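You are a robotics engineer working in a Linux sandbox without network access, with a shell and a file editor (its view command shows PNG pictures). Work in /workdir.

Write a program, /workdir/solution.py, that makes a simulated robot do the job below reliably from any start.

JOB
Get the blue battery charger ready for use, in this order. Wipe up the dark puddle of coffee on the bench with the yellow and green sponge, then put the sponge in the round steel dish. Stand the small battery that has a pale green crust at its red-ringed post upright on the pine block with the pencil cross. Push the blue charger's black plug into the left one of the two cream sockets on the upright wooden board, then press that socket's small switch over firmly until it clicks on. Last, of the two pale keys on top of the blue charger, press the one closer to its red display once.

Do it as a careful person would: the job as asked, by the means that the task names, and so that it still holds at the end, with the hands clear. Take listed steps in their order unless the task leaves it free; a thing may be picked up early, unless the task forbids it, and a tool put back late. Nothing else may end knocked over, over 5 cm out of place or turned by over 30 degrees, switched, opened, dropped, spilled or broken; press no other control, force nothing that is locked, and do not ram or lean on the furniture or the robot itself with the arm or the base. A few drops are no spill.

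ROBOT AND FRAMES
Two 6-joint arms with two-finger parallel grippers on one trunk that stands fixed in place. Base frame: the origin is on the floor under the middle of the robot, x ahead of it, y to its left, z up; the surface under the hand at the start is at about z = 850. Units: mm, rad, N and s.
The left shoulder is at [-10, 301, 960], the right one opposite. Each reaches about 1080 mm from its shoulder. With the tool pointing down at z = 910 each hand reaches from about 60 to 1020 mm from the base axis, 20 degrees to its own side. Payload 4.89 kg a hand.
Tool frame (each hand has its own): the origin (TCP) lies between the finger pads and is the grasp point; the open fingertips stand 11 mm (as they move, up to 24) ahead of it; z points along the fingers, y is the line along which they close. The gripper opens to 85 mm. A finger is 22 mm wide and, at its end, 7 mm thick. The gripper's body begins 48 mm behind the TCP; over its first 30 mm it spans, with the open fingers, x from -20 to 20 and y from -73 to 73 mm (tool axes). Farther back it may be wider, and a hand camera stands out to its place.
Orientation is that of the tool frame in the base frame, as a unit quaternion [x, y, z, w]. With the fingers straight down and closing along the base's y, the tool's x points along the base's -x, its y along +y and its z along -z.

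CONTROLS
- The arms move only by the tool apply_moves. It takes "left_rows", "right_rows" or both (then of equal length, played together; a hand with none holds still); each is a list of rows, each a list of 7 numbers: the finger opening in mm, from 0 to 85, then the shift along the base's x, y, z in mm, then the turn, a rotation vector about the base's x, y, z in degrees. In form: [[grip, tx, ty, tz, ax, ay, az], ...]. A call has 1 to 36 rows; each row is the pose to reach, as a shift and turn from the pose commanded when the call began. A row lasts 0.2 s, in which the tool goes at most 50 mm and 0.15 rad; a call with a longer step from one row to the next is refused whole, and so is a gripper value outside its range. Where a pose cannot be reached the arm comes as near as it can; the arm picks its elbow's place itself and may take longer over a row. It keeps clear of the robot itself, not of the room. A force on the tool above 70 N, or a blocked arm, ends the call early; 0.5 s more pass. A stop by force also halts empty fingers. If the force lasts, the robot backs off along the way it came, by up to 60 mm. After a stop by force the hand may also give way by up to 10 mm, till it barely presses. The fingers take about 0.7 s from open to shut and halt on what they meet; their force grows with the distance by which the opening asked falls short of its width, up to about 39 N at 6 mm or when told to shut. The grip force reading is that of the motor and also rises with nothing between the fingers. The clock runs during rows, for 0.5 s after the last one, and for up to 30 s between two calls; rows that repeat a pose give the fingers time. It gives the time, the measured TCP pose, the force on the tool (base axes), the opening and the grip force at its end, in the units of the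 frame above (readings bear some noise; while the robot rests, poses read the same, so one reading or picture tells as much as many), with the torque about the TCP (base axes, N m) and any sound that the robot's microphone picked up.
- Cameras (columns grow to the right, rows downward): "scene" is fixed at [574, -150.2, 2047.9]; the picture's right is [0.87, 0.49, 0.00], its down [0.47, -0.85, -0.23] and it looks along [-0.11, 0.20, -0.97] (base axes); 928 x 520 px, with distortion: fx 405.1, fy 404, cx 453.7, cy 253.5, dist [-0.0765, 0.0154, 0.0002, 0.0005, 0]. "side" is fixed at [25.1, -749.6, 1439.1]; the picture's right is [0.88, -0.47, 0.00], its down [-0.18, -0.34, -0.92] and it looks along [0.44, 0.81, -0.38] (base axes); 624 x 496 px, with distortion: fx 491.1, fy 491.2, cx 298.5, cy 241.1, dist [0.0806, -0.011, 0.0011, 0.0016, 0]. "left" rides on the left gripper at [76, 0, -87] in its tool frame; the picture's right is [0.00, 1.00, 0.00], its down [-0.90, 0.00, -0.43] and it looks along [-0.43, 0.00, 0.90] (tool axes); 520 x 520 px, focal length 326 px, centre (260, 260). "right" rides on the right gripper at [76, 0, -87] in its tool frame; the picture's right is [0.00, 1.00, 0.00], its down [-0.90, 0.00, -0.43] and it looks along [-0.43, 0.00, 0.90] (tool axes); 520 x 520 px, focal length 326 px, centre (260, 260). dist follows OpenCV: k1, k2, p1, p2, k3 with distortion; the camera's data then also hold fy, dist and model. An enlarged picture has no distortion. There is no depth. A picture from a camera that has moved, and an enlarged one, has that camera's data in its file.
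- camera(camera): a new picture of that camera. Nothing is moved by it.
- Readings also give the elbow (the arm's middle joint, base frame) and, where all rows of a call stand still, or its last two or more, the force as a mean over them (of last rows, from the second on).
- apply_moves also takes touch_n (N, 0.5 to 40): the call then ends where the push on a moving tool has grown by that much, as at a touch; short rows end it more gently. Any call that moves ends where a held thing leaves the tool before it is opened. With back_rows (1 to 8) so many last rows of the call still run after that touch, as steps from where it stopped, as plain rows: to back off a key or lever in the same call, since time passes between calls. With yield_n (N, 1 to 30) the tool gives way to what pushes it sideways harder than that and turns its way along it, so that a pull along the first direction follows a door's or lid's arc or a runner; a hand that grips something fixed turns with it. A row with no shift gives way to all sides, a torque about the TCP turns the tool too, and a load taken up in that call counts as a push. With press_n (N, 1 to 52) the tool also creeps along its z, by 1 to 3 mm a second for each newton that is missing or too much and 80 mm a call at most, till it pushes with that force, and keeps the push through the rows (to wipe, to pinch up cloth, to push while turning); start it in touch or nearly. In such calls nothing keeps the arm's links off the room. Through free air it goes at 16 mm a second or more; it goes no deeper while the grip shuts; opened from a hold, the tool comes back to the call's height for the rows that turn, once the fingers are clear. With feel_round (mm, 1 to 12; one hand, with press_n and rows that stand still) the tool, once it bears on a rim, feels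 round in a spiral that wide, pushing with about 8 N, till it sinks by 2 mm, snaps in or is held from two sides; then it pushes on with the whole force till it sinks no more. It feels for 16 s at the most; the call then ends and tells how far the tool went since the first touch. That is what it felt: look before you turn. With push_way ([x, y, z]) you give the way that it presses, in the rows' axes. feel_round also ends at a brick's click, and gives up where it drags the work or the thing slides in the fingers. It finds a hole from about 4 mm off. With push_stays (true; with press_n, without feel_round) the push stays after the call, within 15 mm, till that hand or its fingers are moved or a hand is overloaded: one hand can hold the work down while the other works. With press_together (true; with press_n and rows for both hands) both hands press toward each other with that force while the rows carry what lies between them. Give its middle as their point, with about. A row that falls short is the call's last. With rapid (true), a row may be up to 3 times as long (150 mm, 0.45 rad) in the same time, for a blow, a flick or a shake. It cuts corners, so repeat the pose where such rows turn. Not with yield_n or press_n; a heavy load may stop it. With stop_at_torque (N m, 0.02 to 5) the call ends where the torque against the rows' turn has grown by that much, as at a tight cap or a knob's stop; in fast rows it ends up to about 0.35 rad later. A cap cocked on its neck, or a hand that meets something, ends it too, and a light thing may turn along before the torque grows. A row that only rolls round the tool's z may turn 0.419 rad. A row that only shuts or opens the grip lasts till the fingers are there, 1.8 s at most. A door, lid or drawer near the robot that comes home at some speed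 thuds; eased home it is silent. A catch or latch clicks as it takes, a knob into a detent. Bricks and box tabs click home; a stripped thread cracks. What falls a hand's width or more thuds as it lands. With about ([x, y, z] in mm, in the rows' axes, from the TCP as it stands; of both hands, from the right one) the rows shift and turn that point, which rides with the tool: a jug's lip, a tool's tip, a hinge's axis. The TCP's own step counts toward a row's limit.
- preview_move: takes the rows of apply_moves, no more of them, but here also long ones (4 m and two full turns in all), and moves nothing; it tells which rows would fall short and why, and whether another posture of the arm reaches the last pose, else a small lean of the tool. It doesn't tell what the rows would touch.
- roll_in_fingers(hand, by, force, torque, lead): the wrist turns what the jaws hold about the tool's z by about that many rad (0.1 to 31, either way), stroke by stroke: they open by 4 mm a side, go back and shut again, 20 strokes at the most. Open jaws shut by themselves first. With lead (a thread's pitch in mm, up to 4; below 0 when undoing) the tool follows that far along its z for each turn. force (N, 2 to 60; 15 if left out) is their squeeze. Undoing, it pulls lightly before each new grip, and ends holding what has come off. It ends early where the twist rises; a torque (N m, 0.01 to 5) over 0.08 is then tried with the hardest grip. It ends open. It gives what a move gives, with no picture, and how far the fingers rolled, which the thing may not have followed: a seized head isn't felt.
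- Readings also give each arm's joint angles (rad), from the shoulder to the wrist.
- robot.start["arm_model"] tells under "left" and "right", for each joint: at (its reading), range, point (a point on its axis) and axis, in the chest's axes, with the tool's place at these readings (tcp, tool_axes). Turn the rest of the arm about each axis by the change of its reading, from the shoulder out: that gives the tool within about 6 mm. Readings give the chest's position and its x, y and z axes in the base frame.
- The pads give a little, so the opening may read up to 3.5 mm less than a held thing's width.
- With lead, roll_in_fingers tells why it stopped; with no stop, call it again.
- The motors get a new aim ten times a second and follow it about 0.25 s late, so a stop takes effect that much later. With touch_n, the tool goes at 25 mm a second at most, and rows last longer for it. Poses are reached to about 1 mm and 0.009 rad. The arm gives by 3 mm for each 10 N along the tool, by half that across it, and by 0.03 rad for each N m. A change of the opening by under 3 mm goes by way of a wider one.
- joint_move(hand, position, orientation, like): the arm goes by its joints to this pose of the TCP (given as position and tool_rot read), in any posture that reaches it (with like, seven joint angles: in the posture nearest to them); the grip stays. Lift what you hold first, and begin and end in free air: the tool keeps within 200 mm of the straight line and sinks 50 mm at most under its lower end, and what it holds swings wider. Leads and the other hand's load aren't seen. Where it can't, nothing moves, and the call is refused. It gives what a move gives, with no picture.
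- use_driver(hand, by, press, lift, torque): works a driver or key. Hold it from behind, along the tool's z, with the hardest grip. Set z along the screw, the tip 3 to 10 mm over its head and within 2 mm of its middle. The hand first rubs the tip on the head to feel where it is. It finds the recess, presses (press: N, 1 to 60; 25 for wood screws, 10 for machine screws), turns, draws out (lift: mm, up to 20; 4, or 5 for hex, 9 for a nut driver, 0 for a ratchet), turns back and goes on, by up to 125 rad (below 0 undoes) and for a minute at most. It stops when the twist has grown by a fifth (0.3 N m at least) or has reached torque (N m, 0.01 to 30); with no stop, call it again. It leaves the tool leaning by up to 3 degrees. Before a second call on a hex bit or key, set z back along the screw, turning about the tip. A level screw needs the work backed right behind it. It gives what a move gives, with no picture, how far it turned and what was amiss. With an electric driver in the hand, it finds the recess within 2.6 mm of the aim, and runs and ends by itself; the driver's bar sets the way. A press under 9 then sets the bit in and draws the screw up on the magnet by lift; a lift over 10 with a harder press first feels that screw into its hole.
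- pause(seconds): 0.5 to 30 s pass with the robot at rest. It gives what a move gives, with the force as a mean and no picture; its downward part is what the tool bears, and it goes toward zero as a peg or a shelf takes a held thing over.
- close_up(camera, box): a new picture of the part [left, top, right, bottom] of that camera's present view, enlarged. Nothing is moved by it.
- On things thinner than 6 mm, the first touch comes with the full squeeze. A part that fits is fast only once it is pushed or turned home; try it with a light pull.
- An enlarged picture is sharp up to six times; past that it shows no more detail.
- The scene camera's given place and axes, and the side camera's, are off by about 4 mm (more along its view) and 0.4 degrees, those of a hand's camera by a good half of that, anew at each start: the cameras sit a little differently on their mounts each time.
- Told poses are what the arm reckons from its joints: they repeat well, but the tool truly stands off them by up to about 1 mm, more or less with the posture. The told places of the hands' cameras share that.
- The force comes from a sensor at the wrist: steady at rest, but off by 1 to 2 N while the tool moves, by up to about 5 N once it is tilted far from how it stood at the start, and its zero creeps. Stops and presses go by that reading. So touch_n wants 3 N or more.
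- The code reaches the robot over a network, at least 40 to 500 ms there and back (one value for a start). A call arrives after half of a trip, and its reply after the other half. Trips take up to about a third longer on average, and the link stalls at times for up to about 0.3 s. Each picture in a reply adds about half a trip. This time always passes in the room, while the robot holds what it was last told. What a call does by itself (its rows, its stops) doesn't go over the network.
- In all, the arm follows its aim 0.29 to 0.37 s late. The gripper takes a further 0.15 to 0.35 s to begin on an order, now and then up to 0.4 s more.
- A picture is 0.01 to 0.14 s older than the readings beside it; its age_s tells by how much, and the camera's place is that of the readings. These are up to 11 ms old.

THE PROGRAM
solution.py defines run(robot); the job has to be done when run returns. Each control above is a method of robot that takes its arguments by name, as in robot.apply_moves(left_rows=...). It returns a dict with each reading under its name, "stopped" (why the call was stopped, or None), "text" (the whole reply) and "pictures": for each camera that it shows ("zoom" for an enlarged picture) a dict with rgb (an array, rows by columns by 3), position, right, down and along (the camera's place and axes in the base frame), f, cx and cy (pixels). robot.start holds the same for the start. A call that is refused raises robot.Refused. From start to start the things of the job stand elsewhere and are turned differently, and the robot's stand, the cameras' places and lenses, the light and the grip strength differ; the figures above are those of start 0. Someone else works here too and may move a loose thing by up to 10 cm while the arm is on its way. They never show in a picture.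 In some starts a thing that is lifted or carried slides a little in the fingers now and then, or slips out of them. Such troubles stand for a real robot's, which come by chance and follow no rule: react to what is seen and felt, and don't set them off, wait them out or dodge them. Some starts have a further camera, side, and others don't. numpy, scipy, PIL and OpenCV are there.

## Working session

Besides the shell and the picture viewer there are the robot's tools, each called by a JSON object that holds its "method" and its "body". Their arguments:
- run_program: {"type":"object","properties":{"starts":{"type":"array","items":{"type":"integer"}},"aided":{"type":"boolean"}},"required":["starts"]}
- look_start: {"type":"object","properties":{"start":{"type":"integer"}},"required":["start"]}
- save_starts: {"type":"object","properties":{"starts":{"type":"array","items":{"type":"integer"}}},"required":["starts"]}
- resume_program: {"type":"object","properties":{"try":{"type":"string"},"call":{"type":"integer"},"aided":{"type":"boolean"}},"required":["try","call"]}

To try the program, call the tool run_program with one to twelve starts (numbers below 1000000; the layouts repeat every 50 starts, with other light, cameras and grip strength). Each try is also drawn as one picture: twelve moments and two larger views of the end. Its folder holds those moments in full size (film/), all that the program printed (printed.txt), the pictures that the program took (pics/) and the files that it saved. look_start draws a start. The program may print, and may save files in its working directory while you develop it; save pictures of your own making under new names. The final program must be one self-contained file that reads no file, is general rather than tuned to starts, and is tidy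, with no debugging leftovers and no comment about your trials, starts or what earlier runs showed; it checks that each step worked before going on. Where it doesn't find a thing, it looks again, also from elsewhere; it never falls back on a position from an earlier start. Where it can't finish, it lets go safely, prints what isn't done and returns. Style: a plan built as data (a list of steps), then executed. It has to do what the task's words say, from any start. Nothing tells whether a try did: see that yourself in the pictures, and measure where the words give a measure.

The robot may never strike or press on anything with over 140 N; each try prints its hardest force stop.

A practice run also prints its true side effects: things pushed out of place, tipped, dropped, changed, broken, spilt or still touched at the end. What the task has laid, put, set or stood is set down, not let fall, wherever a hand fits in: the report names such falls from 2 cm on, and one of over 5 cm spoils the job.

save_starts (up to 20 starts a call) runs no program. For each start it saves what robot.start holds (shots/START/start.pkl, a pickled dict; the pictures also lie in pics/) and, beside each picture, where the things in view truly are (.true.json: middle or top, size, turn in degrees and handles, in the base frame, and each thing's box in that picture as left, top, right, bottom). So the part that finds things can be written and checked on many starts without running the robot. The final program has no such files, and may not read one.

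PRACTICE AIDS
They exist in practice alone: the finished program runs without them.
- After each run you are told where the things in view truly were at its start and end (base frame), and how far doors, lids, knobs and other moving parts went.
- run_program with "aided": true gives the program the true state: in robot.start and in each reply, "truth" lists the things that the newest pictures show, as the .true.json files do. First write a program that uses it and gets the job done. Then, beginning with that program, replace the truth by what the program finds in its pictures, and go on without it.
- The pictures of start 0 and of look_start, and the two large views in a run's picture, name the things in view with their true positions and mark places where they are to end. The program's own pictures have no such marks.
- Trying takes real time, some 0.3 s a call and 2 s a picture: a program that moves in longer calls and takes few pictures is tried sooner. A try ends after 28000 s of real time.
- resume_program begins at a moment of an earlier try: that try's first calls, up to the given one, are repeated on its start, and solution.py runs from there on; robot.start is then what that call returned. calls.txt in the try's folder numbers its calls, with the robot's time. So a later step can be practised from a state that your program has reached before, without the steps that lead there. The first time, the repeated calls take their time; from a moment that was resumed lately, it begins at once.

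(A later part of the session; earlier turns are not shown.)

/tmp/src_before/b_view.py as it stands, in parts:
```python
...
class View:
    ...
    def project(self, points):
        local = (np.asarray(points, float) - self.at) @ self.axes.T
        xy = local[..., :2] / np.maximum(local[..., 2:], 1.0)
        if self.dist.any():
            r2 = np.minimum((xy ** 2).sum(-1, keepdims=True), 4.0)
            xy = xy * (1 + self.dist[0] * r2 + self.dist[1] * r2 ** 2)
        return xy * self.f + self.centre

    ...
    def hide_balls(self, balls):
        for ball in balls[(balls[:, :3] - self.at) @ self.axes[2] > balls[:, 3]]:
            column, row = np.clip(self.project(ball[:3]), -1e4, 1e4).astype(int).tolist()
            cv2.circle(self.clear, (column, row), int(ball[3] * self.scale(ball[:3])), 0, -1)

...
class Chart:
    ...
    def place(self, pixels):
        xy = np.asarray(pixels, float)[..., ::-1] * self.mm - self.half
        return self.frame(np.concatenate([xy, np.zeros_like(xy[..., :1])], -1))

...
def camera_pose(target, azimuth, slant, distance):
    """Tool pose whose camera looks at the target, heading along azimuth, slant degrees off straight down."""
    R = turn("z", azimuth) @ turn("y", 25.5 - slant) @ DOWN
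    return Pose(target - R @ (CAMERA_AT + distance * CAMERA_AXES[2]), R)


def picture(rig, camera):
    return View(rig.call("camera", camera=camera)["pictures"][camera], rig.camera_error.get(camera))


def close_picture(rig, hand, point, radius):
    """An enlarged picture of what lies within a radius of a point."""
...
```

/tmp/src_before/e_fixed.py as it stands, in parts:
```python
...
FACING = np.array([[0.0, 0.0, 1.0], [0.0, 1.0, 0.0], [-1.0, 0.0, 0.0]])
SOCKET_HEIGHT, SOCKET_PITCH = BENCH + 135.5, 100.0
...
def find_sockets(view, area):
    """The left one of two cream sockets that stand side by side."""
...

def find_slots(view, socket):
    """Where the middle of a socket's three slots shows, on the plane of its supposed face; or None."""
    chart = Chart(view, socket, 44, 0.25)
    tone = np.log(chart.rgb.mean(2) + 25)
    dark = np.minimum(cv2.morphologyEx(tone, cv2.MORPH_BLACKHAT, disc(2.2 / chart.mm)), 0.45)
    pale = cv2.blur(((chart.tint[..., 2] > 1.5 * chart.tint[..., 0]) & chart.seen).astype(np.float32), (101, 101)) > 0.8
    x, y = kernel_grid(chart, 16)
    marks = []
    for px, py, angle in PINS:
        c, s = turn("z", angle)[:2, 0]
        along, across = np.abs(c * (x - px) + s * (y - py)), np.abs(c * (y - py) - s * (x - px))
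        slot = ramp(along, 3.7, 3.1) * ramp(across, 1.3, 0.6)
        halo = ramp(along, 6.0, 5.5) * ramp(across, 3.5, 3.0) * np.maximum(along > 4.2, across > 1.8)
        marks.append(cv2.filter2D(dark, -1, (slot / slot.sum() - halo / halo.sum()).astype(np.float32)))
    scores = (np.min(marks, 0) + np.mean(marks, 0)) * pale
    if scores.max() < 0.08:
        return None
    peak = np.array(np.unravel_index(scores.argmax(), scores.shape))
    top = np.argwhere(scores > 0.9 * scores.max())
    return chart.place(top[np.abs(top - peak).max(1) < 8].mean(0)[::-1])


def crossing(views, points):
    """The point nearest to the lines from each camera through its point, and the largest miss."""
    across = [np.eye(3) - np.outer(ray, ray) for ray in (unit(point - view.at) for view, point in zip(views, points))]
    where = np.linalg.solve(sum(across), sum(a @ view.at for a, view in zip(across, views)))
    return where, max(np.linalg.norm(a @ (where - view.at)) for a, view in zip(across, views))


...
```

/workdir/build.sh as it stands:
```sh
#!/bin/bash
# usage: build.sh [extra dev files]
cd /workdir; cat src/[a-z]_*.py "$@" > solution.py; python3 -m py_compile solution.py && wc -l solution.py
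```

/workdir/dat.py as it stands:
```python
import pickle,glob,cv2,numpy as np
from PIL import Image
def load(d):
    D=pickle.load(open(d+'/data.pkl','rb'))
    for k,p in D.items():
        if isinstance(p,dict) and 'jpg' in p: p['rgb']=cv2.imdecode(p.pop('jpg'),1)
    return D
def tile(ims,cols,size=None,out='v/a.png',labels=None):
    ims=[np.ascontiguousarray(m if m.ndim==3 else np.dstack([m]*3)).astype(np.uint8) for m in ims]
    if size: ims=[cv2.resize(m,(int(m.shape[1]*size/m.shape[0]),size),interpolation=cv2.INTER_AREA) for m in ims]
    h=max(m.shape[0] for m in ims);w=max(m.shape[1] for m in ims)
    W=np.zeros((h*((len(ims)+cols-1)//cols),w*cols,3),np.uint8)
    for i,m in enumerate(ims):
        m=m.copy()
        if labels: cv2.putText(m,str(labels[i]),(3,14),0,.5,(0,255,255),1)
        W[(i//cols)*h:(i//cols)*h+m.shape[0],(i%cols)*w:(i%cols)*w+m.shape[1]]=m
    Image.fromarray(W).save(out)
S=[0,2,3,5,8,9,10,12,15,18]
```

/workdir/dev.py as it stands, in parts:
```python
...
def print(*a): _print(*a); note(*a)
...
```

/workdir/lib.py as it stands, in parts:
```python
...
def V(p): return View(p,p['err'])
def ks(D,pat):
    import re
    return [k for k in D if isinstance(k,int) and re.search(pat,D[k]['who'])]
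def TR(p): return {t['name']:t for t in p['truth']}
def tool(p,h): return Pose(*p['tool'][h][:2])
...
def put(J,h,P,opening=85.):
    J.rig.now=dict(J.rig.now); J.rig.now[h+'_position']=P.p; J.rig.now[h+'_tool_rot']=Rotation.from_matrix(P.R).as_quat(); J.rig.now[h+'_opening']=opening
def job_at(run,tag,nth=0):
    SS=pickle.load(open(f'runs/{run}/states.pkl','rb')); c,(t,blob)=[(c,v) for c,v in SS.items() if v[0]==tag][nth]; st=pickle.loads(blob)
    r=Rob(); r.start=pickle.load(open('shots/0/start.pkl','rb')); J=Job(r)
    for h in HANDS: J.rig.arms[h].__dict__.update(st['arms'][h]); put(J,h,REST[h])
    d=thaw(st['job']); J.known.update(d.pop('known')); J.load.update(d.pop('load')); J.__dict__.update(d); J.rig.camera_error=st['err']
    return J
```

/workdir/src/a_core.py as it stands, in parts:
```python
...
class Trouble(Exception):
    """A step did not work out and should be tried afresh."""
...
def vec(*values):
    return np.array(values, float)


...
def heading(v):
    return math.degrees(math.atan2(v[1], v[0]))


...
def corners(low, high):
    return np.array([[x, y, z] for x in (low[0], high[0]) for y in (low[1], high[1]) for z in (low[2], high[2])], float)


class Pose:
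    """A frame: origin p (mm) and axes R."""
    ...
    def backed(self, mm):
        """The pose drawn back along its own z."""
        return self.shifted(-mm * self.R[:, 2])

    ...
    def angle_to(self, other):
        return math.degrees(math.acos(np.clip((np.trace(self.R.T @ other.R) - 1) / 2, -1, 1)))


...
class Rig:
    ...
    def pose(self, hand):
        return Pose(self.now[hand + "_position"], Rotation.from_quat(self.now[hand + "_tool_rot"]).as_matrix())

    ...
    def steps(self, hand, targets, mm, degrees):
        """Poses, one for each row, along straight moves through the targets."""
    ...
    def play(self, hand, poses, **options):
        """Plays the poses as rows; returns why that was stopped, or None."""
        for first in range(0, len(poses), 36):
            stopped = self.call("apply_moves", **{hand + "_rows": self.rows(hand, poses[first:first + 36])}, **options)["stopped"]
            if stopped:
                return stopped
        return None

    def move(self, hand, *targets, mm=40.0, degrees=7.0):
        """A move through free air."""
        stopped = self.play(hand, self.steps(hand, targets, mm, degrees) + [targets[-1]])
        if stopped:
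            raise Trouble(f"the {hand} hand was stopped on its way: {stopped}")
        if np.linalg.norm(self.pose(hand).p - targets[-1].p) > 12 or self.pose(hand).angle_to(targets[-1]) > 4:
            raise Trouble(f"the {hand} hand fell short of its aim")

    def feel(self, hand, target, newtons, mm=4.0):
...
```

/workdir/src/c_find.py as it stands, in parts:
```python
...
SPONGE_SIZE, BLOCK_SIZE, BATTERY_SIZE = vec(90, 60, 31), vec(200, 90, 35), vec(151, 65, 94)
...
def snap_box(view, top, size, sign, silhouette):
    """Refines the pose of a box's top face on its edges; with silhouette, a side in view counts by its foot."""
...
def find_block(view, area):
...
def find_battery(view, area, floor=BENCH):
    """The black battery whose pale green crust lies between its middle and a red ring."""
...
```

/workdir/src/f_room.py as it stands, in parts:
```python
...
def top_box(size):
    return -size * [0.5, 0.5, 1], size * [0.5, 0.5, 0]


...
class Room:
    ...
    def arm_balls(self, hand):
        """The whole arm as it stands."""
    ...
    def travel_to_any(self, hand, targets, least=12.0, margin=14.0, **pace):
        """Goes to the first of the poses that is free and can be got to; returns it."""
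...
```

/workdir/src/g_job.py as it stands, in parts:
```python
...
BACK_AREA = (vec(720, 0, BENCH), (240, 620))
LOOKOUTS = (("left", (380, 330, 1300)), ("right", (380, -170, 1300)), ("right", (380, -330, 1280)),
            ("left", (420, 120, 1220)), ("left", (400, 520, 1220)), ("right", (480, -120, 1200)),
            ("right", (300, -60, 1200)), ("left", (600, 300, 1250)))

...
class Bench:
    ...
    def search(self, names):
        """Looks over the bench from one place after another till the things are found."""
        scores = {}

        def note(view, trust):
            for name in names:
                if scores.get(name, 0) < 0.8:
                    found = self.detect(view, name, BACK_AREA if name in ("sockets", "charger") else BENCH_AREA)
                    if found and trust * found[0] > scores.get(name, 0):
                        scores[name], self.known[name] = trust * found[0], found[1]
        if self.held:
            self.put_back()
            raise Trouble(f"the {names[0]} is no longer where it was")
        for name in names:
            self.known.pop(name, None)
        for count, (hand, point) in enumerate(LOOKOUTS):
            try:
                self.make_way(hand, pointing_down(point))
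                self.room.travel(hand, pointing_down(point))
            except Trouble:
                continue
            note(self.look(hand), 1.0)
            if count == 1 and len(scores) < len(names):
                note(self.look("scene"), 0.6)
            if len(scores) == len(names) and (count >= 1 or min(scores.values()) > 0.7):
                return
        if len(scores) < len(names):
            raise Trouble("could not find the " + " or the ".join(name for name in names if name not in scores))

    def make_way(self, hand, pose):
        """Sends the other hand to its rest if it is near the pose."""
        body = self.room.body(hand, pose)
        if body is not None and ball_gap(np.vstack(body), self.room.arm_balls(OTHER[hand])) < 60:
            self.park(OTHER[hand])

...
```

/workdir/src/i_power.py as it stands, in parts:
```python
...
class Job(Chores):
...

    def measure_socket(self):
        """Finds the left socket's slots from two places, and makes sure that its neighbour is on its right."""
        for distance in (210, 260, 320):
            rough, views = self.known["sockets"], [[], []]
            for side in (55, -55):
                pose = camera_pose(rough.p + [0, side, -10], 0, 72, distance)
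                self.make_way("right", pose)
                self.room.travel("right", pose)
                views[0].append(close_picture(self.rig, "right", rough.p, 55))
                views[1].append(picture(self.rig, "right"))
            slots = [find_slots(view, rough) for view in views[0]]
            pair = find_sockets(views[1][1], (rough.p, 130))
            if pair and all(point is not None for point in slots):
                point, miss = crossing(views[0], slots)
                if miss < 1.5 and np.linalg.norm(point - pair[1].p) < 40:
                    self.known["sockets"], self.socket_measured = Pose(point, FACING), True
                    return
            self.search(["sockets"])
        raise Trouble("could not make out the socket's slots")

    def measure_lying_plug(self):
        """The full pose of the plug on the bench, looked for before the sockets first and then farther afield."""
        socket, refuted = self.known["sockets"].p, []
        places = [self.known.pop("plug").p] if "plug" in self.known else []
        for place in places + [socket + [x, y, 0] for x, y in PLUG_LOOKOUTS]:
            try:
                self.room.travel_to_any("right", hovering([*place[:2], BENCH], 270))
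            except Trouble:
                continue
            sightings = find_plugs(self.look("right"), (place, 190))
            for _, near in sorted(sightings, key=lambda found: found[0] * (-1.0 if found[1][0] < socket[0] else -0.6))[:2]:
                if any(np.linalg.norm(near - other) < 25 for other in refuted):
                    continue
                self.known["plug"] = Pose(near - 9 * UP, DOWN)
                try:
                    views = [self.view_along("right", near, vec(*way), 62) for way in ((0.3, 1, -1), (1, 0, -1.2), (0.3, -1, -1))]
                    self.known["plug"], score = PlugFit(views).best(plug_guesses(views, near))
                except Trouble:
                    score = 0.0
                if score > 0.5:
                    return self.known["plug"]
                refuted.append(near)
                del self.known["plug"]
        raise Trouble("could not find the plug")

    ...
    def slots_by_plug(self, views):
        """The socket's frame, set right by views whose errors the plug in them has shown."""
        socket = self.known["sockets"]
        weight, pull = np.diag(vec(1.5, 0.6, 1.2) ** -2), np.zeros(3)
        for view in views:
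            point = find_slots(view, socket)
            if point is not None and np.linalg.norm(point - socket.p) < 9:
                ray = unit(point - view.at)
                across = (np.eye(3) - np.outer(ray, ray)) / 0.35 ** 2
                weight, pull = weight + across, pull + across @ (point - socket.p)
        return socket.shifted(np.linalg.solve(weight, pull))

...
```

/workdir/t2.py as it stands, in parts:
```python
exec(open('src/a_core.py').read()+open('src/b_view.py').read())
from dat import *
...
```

```bash
cd /workdir && python3 - <<'E'
import json,glob,numpy as np
rows={}
for s in range(20):
    T={}
    for f in glob.glob(f'shots/{s}/pics/*.true.json'):
        j=json.load(open(f)); j=j if isinstance(j,list) else j.get('things',j)
        for t in j: T[t['name']]=t
    if s==0: print(T['sponge'])
    for n,t in T.items():
        p=[v for k,v in t.items() if isinstance(v,list) and len(v)==3 and 'size' not in k][0]
        rows.setdefault(n,[]).append(p)
for n,v in rows.items():
    v=np.array(v,float); print(f'{n[:50]:30}',len(v),v.min(0).round(),v.max(0).round())
print(np.array(rows['blue charger plug']).round()-np.array(rows['inner bench outlet']).round())
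E
```

```text
{'name': 'sponge', 'centre': [437.0, -55.0, 866.0], 'corners': [[477.0, -91.0, 853.0], [455.0, -4.0, 853.0], [397.0, -19.0, 853.0], [419.0, -106.0, 879.0]], 'top_z': 882.0, 'box': [134, 173, 212, 233]}
sponge                         20 [260. -70. 866.] [463. 411. 866.]
steel parts dish               20 [297. 247. 871.] [530. 577. 871.]
gate battery                   20 [ 456. -325.  897.] [ 521. -120.  897.]
marked pine block              20 [269. -91. 867.] [444.  80. 867.]
blue charger plug              20 [ 478. -167.  869.] [579.  88. 875.]
inner bench outlet             20 [ 648. -300. 1003.] [ 698. -200. 1003.]
inner bench outlet switch      20 [ 625. -295. 1033.] [ 675. -195. 1033.]
rate key                       20 [781. 224. 940.] [831. 324. 940.]
outer bench outlet switch      16 [ 625. -395. 1033.] [ 675. -295. 1033.]
cartridge fuse                 13 [ 384. -245.  857.] [ 434. -120.  857.]
blue charger mains cord        5 [593.  44. 880.] [700. 186. 921.]
wood chip                      7 [543. -95. 852.] [593.   5. 852.]
alarm battery                  1 [ 510. -550.  897.] [ 510. -550.  897.]
start key                      2 [764. 303. 940.] [764. 303. 940.]
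[[ -70.  133. -131.]
 [-149.  201. -132.]
 [ -94.  159. -132.]
 [ -95.  286. -132.]
 [-119.  152. -132.]
 [ -96.  273. -134.]
 [-109.  273. -132.]
 [ -90.  288. -132.]
 [-150.  204. -132.]
 [-106.  258. -132.]
 [-112.  252. -130.]
 [-124.  146. -132.]
 [-139.  290. -128.]
 [ -77.  267. -132.]
 [-170.  263. -132.]
 [-117.  224. -133.]
 [-165.  251. -132.]
 [ -98.  141. -132.]
 [ -78.  278. -134.]
 [-127.  146. -132.]]
```

```bash
cd /workdir && cp -r src src_016 && python3 - <<'E'
import re
def sub(f,a,b):
    s=open(f).read(); assert s.count(a)==1,(f,a,s.count(a)); open(f,'w').write(s.replace(a,b))
sub('src/e_fixed.py','''def find_slots(view, socket):
    """Where the middle of a socket's three slots shows, on the plane of its supposed face; or None."""''','''def find_slots(view, socket):
    """How clearly a socket's three slots show, and where their middle lies on the plane of its supposed face."""''')
sub('src/e_fixed.py','''    pale = cv2.blur(((chart.tint[..., 2] > 1.5 * chart.tint[..., 0]) & chart.seen).astype(np.float32), (101, 101)) > 0.8
''','''    pale = cv2.blur(((chart.rgb[..., 2] > 0.46 * chart.rgb[..., 0]) & chart.seen).astype(np.float32), (101, 101)) > 0.8
''')
sub('src/e_fixed.py','''    if scores.max() < 0.08:
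        return None
    peak = np.array(np.unravel_index(scores.argmax(), scores.shape))
    top = np.argwhere(scores > 0.9 * scores.max())
    return chart.place(top[np.abs(top - peak).max(1) < 8].mean(0)[::-1])''','''    if scores.max() < 0.08:
        return 0.0, None
    peak = np.array(np.unravel_index(scores.argmax(), scores.shape))
    top = np.argwhere(scores > 0.9 * scores.max())
    return float(scores.max()), chart.place(top[np.abs(top - peak).max(1) < 8].mean(0)[::-1])''')
s=open('src/i_power.py').read()
a=s.index('    def measure_socket(self):'); b=s.index('    def measure_lying_plug')
s=s[:a]+'''    def measure_socket(self):
        """Finds the left socket's slots from two places, and makes sure that its neighbour is on its right."""
        for nearest in (210, 250, 290):
            rough, views, slots = self.known["sockets"], [], []
            for side in (55, -55):
                poses = [camera_pose(rough.p + [0, side, -10], 0, slant, nearest + further)
                         for further in (0, 40, 80) for slant in (72, 60)]
                self.make_way("right", poses[0])
                self.room.travel_to_any("right", poses)
                views.append(close_picture(self.rig, "right", rough.p, 55))
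                slots.append(max((find_slots(views[-1], rough.backed(back)) for back in range(-24, 49, 12)),
                                 key=lambda found: found[0])[1])
            pair = find_sockets(picture(self.rig, "right"), (rough.p, 130))
            if pair and all(point is not None for point in slots):
                point, miss = crossing(views, slots)
                if miss < 1.5 and abs(point[1] - pair[1].p[1]) < 35 and abs(point[2] - SOCKET_HEIGHT) < 12:
                    self.known["sockets"], self.socket_measured = Pose(point, FACING), True
                    return
            self.search(["sockets"])
        raise Trouble("could not make out the socket's slots")

'''+s[b:]
open('src/i_power.py','w').write(s)
sub('src/i_power.py','''            point = find_slots(view, socket)
''','''            _, point = find_slots(view, socket)
''')
sub('src/g_job.py','''LOOKOUTS = (("left", (380, 330, 1300)), ("right", (380, -170, 1300)), ("right", (380, -330, 1280)),
            ("left", (420, 120, 1220)), ("left", (400, 520, 1220)), ("right", (480, -120, 1200)),
            ("right", (300, -60, 1200)), ("left", (600, 300, 1250)))''','''LOOKOUTS = (("left", (380, 280, 1300)), ("right", (380, -285, 1300)), ("right", (440, -370, 1280)),
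            ("left", (420, 100, 1220)), ("left", (400, 520, 1220)), ("right", (500, -220, 1220)),
            ("right", (300, -60, 1200)), ("left", (600, 300, 1250)))''')
sub('src/g_job.py','if count == 1 and len(scores) < len(names):','if count == 5 and len(scores) < len(names):')
E
cat > t22.py <<'E'
from lib import *
import sys,glob,os
from multiprocessing import Pool
def one(r):
    try: D=load(r)
    except Exception: return None
    k=ks(D,'^close_picture < measure_socket')[:2]
    if len(k)<2: return None
    T=[t for kk in D if isinstance(kk,int) and D[kk].get('truth') for t in D[kk]['truth'] if t['name']=='inner bench outlet']
    if not T: return None
    c=np.array(T[0]['centre']); tr=vec(c[0]-18,c[1],985.5); vs=[V(D[x]) for x in k]; out=[]
    for off in (-10,35):
        rough=Pose(tr+[off,5,0],FACING)
        f=[max((find_slots(v,rough.backed(b)) for b in range(-24,49,12)),key=lambda f:f[0]) for v in vs]
        if any(x[1] is None for x in f): out.append('NONE'); continue
        p,m=crossing(vs,[x[1] for x in f]); out.append(f"{(p-tr).round(1)} m{m:.2f} s{f[0][0]:.2f} {f[1][0]:.2f}")
    return r[5:]+' '+' | '.join(out)
if __name__=='__main__':
    with Pool(4) as P:
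        for x in P.map(one,sorted(glob.glob('runs/01[456]_*'))):
            if x: print(x)
E
nproc; time python3 t22.py
```

```text
2
014_start13 [ 0.6 -0.2  0. ] m0.19 s0.65 0.77 | [ 0.5 -0.2  0. ] m0.28 s0.64 0.76
014_start14 [ 1.2 -0.7 -0.5] m0.31 s0.63 0.81 | [ 1.2 -0.7 -0.6] m0.34 s0.64 0.80
014_start16 [ 1.   1.3 -0. ] m0.21 s0.67 0.78 | [ 0.9  1.3 -0.1] m0.18 s0.67 0.78
014_start17 [ 0.5  0.4 -0. ] m0.23 s0.68 0.80 | [ 0.5  0.4 -0.2] m0.24 s0.67 0.79
014_start19 [ 0.7 -0.5  0.4] m0.05 s0.65 0.79 | [ 0.4 -0.6  0.4] m0.01 s0.65 0.79
014_start3 [ 0.9 -0.8  0.5] m0.12 s0.72 0.77 | [ 0.9 -0.8  0.4] m0.13 s0.72 0.75
014_start51 [1.7 1.2 0.8] m0.07 s0.62 0.80 | [1.5 1.2 0.6] m0.04 s0.61 0.79
014_start6 [-0.6  0.3  0.2] m0.02 s0.67 0.81 | [-0.7  0.3  0.1] m0.03 s0.66 0.81
014_start62 [ 0.4 -0.5  0.2] m0.01 s0.66 0.80 | [ 0.6 -0.5  0. ] m0.05 s0.65 0.80
014_start7 [ 0.7 -0.6  0.4] m0.02 s0.72 0.79 | [ 0.7 -0.6  0.3] m0.03 s0.72 0.78
014_start8 [ 0.8  0.2 -0.2] m0.33 s0.65 0.78 | [ 0.7  0.2 -0.3] m0.34 s0.65 0.79
015_start11 [ 1.1 -0.2 -0.6] m0.05 s0.62 0.80 | [ 0.8 -0.2 -0.4] m0.33 s0.62 0.78
015_start19 [ 0.2 -0.6  0.5] m0.20 s0.64 0.80 | [ 0.  -0.7  0.5] m0.18 s0.63 0.79
015_start52 [ 0.8 -0.4  0.3] m0.15 s0.68 0.78 | [ 0.9 -0.4  0.1] m0.19 s0.67 0.80
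015_start53 [-1.1 -0.7 -0.7] m0.14 s0.66 0.75 | [-1.  -0.7 -0.8] m0.11 s0.66 0.76
015_start55 [ 0.7 -0.7  0.5] m0.20 s0.66 0.76 | [ 0.7 -0.7  0.3] m0.18 s0.66 0.76
015_start59 [0.6 0.1 1.1] m0.05 s0.64 0.79 | [0.4 0.2 1. ] m0.03 s0.64 0.82
015_start6 [-0.9  0.4  0.4] m0.22 s0.70 0.79 | [-0.7  0.4  0.2] m0.24 s0.70 0.81
015_start60 [ 1.1  0.5 -0.2] m0.03 s0.63 0.80 | [ 1.   0.5 -0.3] m0.07 s0.62 0.79
015_start62 [ 1.5 -0.6 -0.1] m0.23 s0.66 0.79 | [ 1.4 -0.6 -0.2] m0.21 s0.65 0.80
015_start63 [0.4 0.5 0.6] m0.10 s0.67 0.77 | [0.3 0.6 0.5] m0.08 s0.67 0.78
015_start65 [ 0.7 -0.6  0.3] m0.06 s0.69 0.79 | [ 0.7 -0.5  0.1] m0.05 s0.67 0.79
015_start68 [0.2 1.5 0.8] m0.01 s0.72 0.78 | [0.  1.5 0.8] m0.03 s0.72 0.77
016_start11 [ 0.8 -0.2 -0.3] m0.23 s0.65 0.79 | [ 0.7 -0.2 -0.4] m0.20 s0.64 0.79
016_start13 [ 0.4 -0.1  0.2] m0.20 s0.64 0.76 | [ 0.3 -0.1  0. ] m0.25 s0.64 0.78
016_start50 [ 1.  -0.2  1. ] m0.20 s0.66 0.82 | [ 1.  -0.3  0.9] m0.14 s0.65 0.82
016_start54 [ 0.4 -0.   0.1] m0.04 s0.67 0.80 | [ 0.4 -0.1 -0.1] m0.10 s0.66 0.82
016_start56 [ 0.3  0.2 -0. ] m0.15 s0.60 0.77 | [ 0.3  0.2 -0.1] m0.16 s0.59 0.77
016_start57 [ 1.  -0.   0.6] m0.03 s0.68 0.76 | [ 0.8 -0.   0.5] m0.06 s0.67 0.75
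016_start58 [1.3 0.3 1. ] m0.06 s0.72 0.78 | [1.4 0.3 0.8] m0.08 s0.70 0.76
016_start61 [ 0.7 -0.3  0.4] m0.27 s0.64 0.80 | [ 0.5 -0.3  0.4] m0.25 s0.63 0.81
016_start64 [ 1.2 -0.9  0.1] m0.07 s0.60 0.78 | [ 1.  -0.9  0. ] m0.03 s0.59 0.77
016_start66 [ 1.  -0.3 -0. ] m0.21 s0.64 0.78 | [ 0.9 -0.3 -0.2] m0.18 s0.63 0.78
016_start67 [0.1 0.5 0.8] m0.02 s0.63 0.78 | [-0.1  0.5  0.7] m0.00 s0.63 0.78
016_start69 [ 1.  -0.3  0.1] m0.02 s0.65 0.81 | [ 0.9 -0.2 -0.1] m0.06 s0.65 0.81
real	0m34.118s
user	1m0.139s
sys	0m5.775s
```

```bash
cd /workdir && for s in 11 61; do echo == $s; grep -n -B4 -A2 "fell short" runs/016_start$s/log.txt | cut -c1-230; done; echo == 58; grep -B6 -A1 "met something" runs/016_start58/log.txt | cut -c1-260; echo == 69; grep -B14 -A1 "no longer" runs/016_start69/log.txt | cut -c1-200
```

```text
== 11
147-129 t277.7 r [621.3, -249.9, 988.5] F[-2.7, 0.8, -1.3] T[-0.09, -0.35, -0.13] o0.0/11.2 {'touch_n': 5.0} feel < push_plug_home < plug_in STOP stopped in row 10 (right hand): the force on the tool changed by as much as was aske
148-130 t280.4 r [623.4, -249.8, 988.6] F[-29.5, 1.8, -1.7] T[-0.16, -0.32, -0.27] o0.0/12.2 {'press_n': 30.0, 'push_way': [1, 0, 0]} push < push_plug_home < plug_in  
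149-131 t283.2 r [629.0, -249.5, 986.2] F[-40.3, -0.4, -1.7] T[-0.09, 0.0, -0.24] o0.0/12.1 {'press_n': 42.0, 'push_way': [1, 0, 0]} push < push_plug_home < plug_in  {'heard': 'snap'}
150-132 t285.3 r [592.5, -250.4, 990.9] F[-1.7, 0.8, -1.8] T[-0.08, -0.35, -0.14] o0.0/11.8  push_plug_home < plug_in  
151:   # Trying to push the plug into the left socket: the right hand fell short of its aim.
152-133 t286.9 r [592.5, -250.4, 990.9] F[-1.7, 0.9, -1.1] T[-0.07, -0.26, -0.14] o0.0/12.3 {'seconds': 1.0} recover  
153-134 t288.2 l [360.0, 439.4, 1259.4] F[-0.2, 0.1, -0.7] T[0.02, -0.04, 0.01] o85.3/0.0  set_grip < recover  
== 61
136-119 t292.9 r [623.0, -250.1, 988.7] F[2.6, 2.0, 6.3] T[-0.09, 0.97, -0.23] o0.0/16.6 {'touch_n': 5.0} feel < push_plug_home < plug_in STOP stopped in row 11 (right hand): the force on the tool changed by as much as was asked; 
137-120 t295.8 r [626.3, -249.4, 988.6] F[-25.9, 1.5, 6.1] T[-0.07, 1.0, -0.26] o0.0/17.3 {'press_n': 30.0, 'push_way': [1, 0, 0]} push < push_plug_home < plug_in  
138-121 t298.7 r [630.0, -249.5, 986.4] F[-40.4, 2.0, 4.6] T[-0.1, 1.2, -0.26] o0.0/16.8 {'press_n': 42.0, 'push_way': [1, 0, 0]} push < push_plug_home < plug_in  {'heard': 'snap'}
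139-122 t301.0 r [593.4, -251.2, 991.4] F[3.6, 1.8, 6.6] T[-0.06, 1.03, -0.23] o0.0/21.9  push_plug_home < plug_in  
140:   # Trying to push the plug into the left socket: the right hand fell short of its aim.
141-123 t302.7 r [593.5, -251.3, 991.5] F[3.5, 1.8, 6.4] T[-0.06, 0.99, -0.23] o0.0/21.5 {'seconds': 1.0} recover  
142-124 t304.3 l [360.1, 439.3, 1259.9] F[-0.4, -0.6, -0.4] T[0.08, -0.05, 0.0] o85.1/0.0  set_grip < recover  
== 58
42 t96.6 r [496.9, -119.8, 1029.3] F[-0.6, 0.2, 0.6] T[-0.03, -0.09, 0.01] o85.1/0.1  reach_round < take_battery < stand_battery  
43 pic right picture < look < reach_round < take_battery < stand_battery
44 t98.8 r [496.9, -119.8, 1029.3] F[-0.2, 0.6, 0.3] T[-0.08, -0.03, 0.0] o85.1/0.0  set_grip < reach_round < take_battery < stand_battery  
45 t100.1 r [496.3, -117.5, 980.2] F[-0.3, 0.4, 1.1] T[-0.05, -0.06, 0.01] o85.1/0.0  reach_round < take_battery < stand_battery  
46 t102.4 r [496.7, -116.8, 954.9] F[0.6, 0.4, 1.6] T[-0.01, 0.04, 0.0] o85.1/0.5 {'touch_n': 7.0} feel < reach_round < take_battery < stand_battery STOP stopped in row 8 (right hand): the force on the tool changed by as much as was asked; the commanded pose n
47 t104.3 r [496.4, -117.2, 1029.3] F[0.3, 0.8, 0.0] T[-0.1, 0.04, -0.01] o85.1/0.0  reach_round < take_battery < stand_battery  
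   # Trying to stand the battery on the block: the fingers met something on their way round the battery.
48 t106.0 r [496.4, -117.2, 1029.2] F[0.1, 1.3, 0.1] T[-0.19, 0.02, 0.0] o85.1/0.0 {'seconds': 1.0} recover  
== 69
51 t114.1 r [376.5, -180.1, 968.4] F[0.2, 0.1, -22.3] T[0.08, 0.02, 0.01] o64.5/30.2  carry_battery < stand_battery  
52 pic right picture < carry_battery < stand_battery
   # SAG 4.0
53 t115.6 r [376.6, -180.2, 972.5] F[0.0, -0.3, -22.1] T[0.13, -0.01, 0.0] o64.5/28.8  rise < carry_battery < stand_battery  
54 t118.6 r [276.8, -91.7, 972.6] F[0.0, -0.3, -22.0] T[0.14, -0.01, 0.0] o64.5/29.7  carry_battery < stand_battery  
55 t125.2 l [406.9, -88.4, 1076.8] F[-1.0, -1.0, -1.0] T[0.13, -0.11, -0.01] o85.3/0.0  travel_to_any < watch < stand_battery  
56 pic left picture < look < stand_battery
57 t126.7 r [276.2, -90.8, 971.8] F[-0.1, 0.0, -22.1] T[0.09, -0.03, 0.0] o64.5/29.6  stand_battery  
58 t133.3 l [359.6, 439.7, 1259.7] F[-0.3, -0.5, -0.2] T[0.08, -0.04, -0.01] o85.3/0.0  park < put_back < stand_battery  
59 t137.7 r [494.5, -286.2, 971.6] F[0.0, 0.3, -22.0] T[0.04, 0.0, 0.01] o64.5/29.7  travel_to_any < put_back < stand_battery  
60 t141.8 r [494.9, -286.2, 922.5] F[-0.5, -0.4, -20.8] T[0.25, -0.07, 0.01] o64.5/29.5 {'touch_n': 12.0} feel < set_down < put_back < stand_battery STOP stopped in row 17 (right hand): the force on t
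61 t143.6 r [494.4, -285.5, 922.6] F[0.2, -0.2, 0.0] T[0.03, 0.02, 0.0] o84.8/0.1  set_grip < release < set_down < put_back < stand_battery  
62 t145.9 r [494.4, -285.3, 1012.2] F[-0.2, -0.2, -0.3] T[0.02, -0.03, -0.01] o84.8/0.0  set_down < put_back < stand_battery  
63 t147.3 r [494.3, -285.3, 1012.1] F[-0.2, -0.1, -0.1] T[0.01, -0.03, 0.0] o84.8/0.0  set_grip < set_down < put_back < stand_battery  
   # Trying to stand the battery on the block: the block is no longer where it was.
64 t149.0 r [494.3, -285.3, 1012.1] F[-0.2, 0.0, -0.1] T[0.0, -0.03, 0.0] o84.8/0.0 {'seconds': 1.0} recover  
```

```bash
cd /workdir && cat > t23.py <<'E'
from lib import *
D=load('runs/016_start58')
for k in [k for k in D if isinstance(k,int) and 36<k<56]:
    T=TR(D[k]); 
    if 'gate battery' in T:
        t=T['gate battery']; v=V(D[k]); f=find_battery(v,(np.array(t['centre']),150)); c=np.array(t['corners'])
        print(k,D[k]['who'][:40],t['centre'],round(heading(c[1]-c[0])),f and (round(f[0],2),f[1].p.round(1),round(heading(f[1].R[:,0]))))
im=[D[43]['rgb']]
D=load('runs/016_start69'); p=D[56]; T=TR(p); t=T['marked pine block']; c=np.array(t['corners']); print(t)
for k in [k for k in D if isinstance(k,int) and 36<k<57 and 'locate' in D[k]['who']][:1]:
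    b=find_block(V(D[k]),(np.array(t['centre']),190)); print(k,b[0],b[1].p,heading(b[1].R[:,0]))
v=V(p); J=job_at('016_start69','stand_battery'); put(J,'right',tool(p,'right'),64.5); v.hide_balls(J.room.arm_balls('right'))
s,sh=snap_box(v,b[1],BLOCK_SIZE,0,True); print(s.p,heading(s.R[:,0]),sh)
m=p['rgb'].copy(); m[v.clear==0]//=2
for q in v.project(b[1](corners(*top_box(BLOCK_SIZE)))): cv2.circle(m,tuple(q.astype(int).tolist()),2,(0,255,0),-1)
tile(im+[m],2,480)
E
python3 t23.py
```

```text
Traceback (most recent call last):
  File "/workdir/t23.py", line 6, in <module>
    t=T['gate battery']; v=V(D[k]); f=find_battery(v,(np.array(t['centre']),150)); c=np.array(t['corners'])
                                                                                              ~^^^^^^^^^^^
KeyError: 'corners'
```

View /workdir/v/a.png

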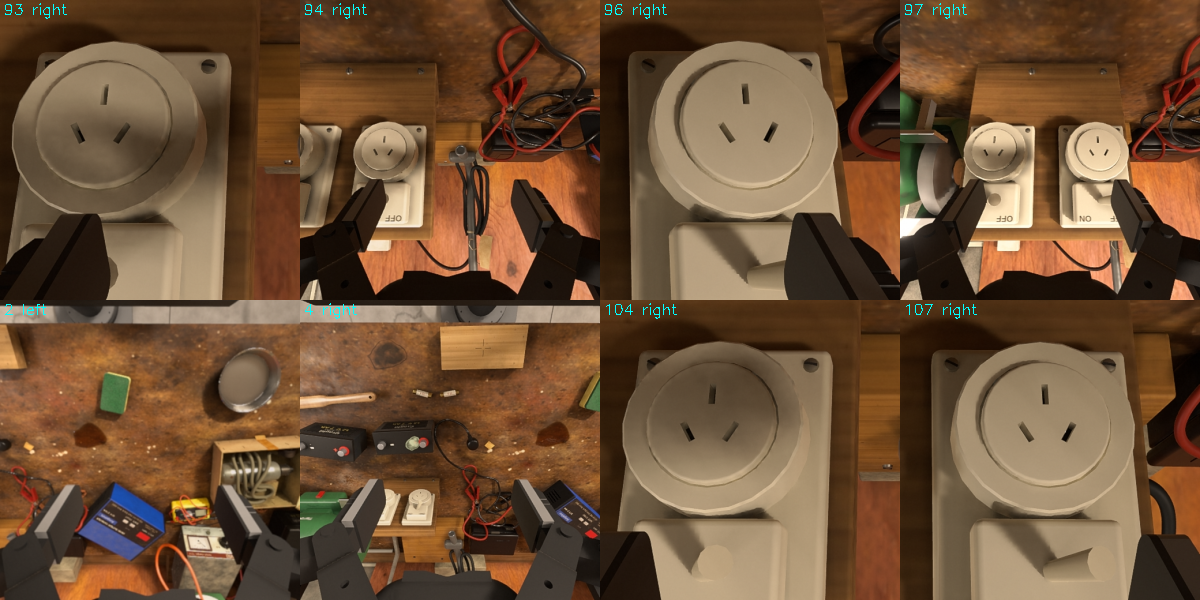

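```bash
cd /workdir && sed -i "s/; c=np.array(t\['corners'\])//; s/t\['centre'\],round(heading(c\[1\]-c\[0\]))/{a:b for a,b in t.items() if a not in('name','box')}/" t23.py && python3 t23.py
```

```text
39 picture < look < locate < stand_battery {'centre': [496.0, -120.0, 897.0], 'size': [151.0, 65.0, 94.0], 'yaw': -104.0, 'tilt': 0, 'foot_top_z': [850.0, 944.0]} None
41 picture < look < locate < reach_round <  {'centre': [496.0, -120.0, 897.0], 'size': [151.0, 65.0, 94.0], 'yaw': -104.0, 'tilt': 0, 'foot_top_z': [850.0, 944.0]} (0.91, array([ 497.3, -120.2,  944. ]), -103)
43 picture < look < reach_round < take_batt {'centre': [496.0, -120.0, 897.0], 'size': [151.0, 65.0, 94.0], 'yaw': -104.0, 'tilt': 0, 'foot_top_z': [850.0, 944.0]} (0.93, array([ 496.6, -117.1,  944. ]), -103)
52 picture < look < locate < stand_battery {'centre': [457.0, -188.0, 897.0], 'size': [151.0, 65.0, 94.0], 'yaw': -104.0, 'tilt': 0, 'foot_top_z': [850.0, 944.0]} None
54 picture < look < locate < reach_round <  {'centre': [457.0, -188.0, 897.0], 'size': [151.0, 65.0, 94.0], 'yaw': -104.0, 'tilt': 0, 'foot_top_z': [850.0, 944.0]} (0.97, array([ 459.2, -188.1,  944. ]), -104)
{'name': 'marked pine block', 'centre': [276.0, -91.0, 867.0], 'size': [200.0, 90.0, 35.0], 'yaw': 91.0, 'tilt': 0, 'foot_top_z': [850.0, 885.0]}
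40 0.9672720432281494 [276.80742909 -91.36115444 885.        ] 91.28032100102709
[276.00526478 -91.54309125 885.        ] 90.98376152081083 0.5224520911468319
```

View /workdir/v/a.png

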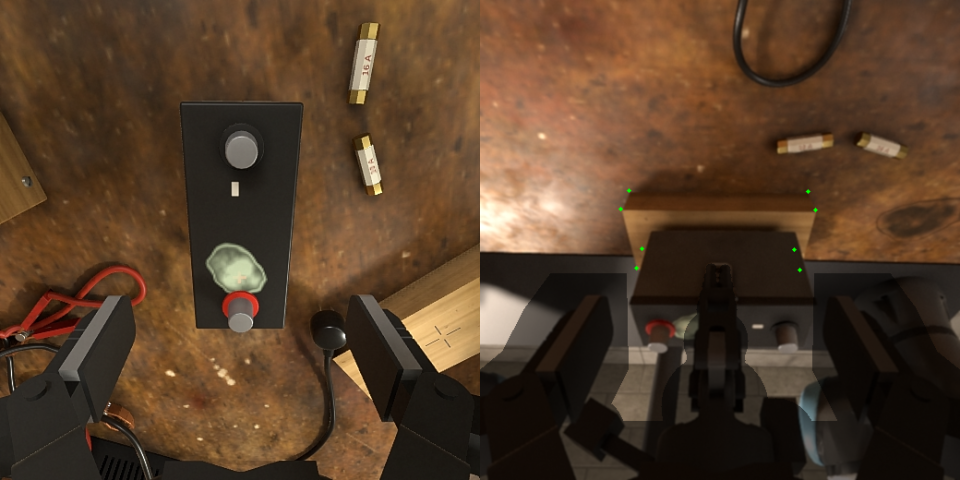

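```bash
cd /workdir && python3 - <<'E'
def sub(f,a,b):
    s=open(f).read(); assert s.count(a)==1,(f,a,s.count(a)); open(f,'w').write(s.replace(a,b))
sub('src/a_core.py','''        """A move through free air."""
        stopped = self.play(hand, self.steps(hand, targets, mm, degrees) + [targets[-1]])
        if stopped:
            raise Trouble(f"the {hand} hand was stopped on its way: {stopped}")
        if np.linalg.norm(self.pose(hand).p - targets[-1].p) > 12 or self.pose(hand).angle_to(targets[-1]) > 4:
            raise Trouble(f"the {hand} hand fell short of its aim")
''','''        """A move through free air. One that begins under load ends a little short, and is completed."""
        for way in (targets, targets[-1:]):
            stopped = self.play(hand, self.steps(hand, way, mm, degrees) + [way[-1]])
            if stopped:
                raise Trouble(f"the {hand} hand was stopped on its way: {stopped}")
            if np.linalg.norm(self.pose(hand).p - way[-1].p) < 10 and self.pose(hand).angle_to(way[-1]) < 4:
                return
        raise Trouble(f"the {hand} hand fell short of its aim")
''')
E
./build.sh dev.py
```

```text
2214 solution.py
```

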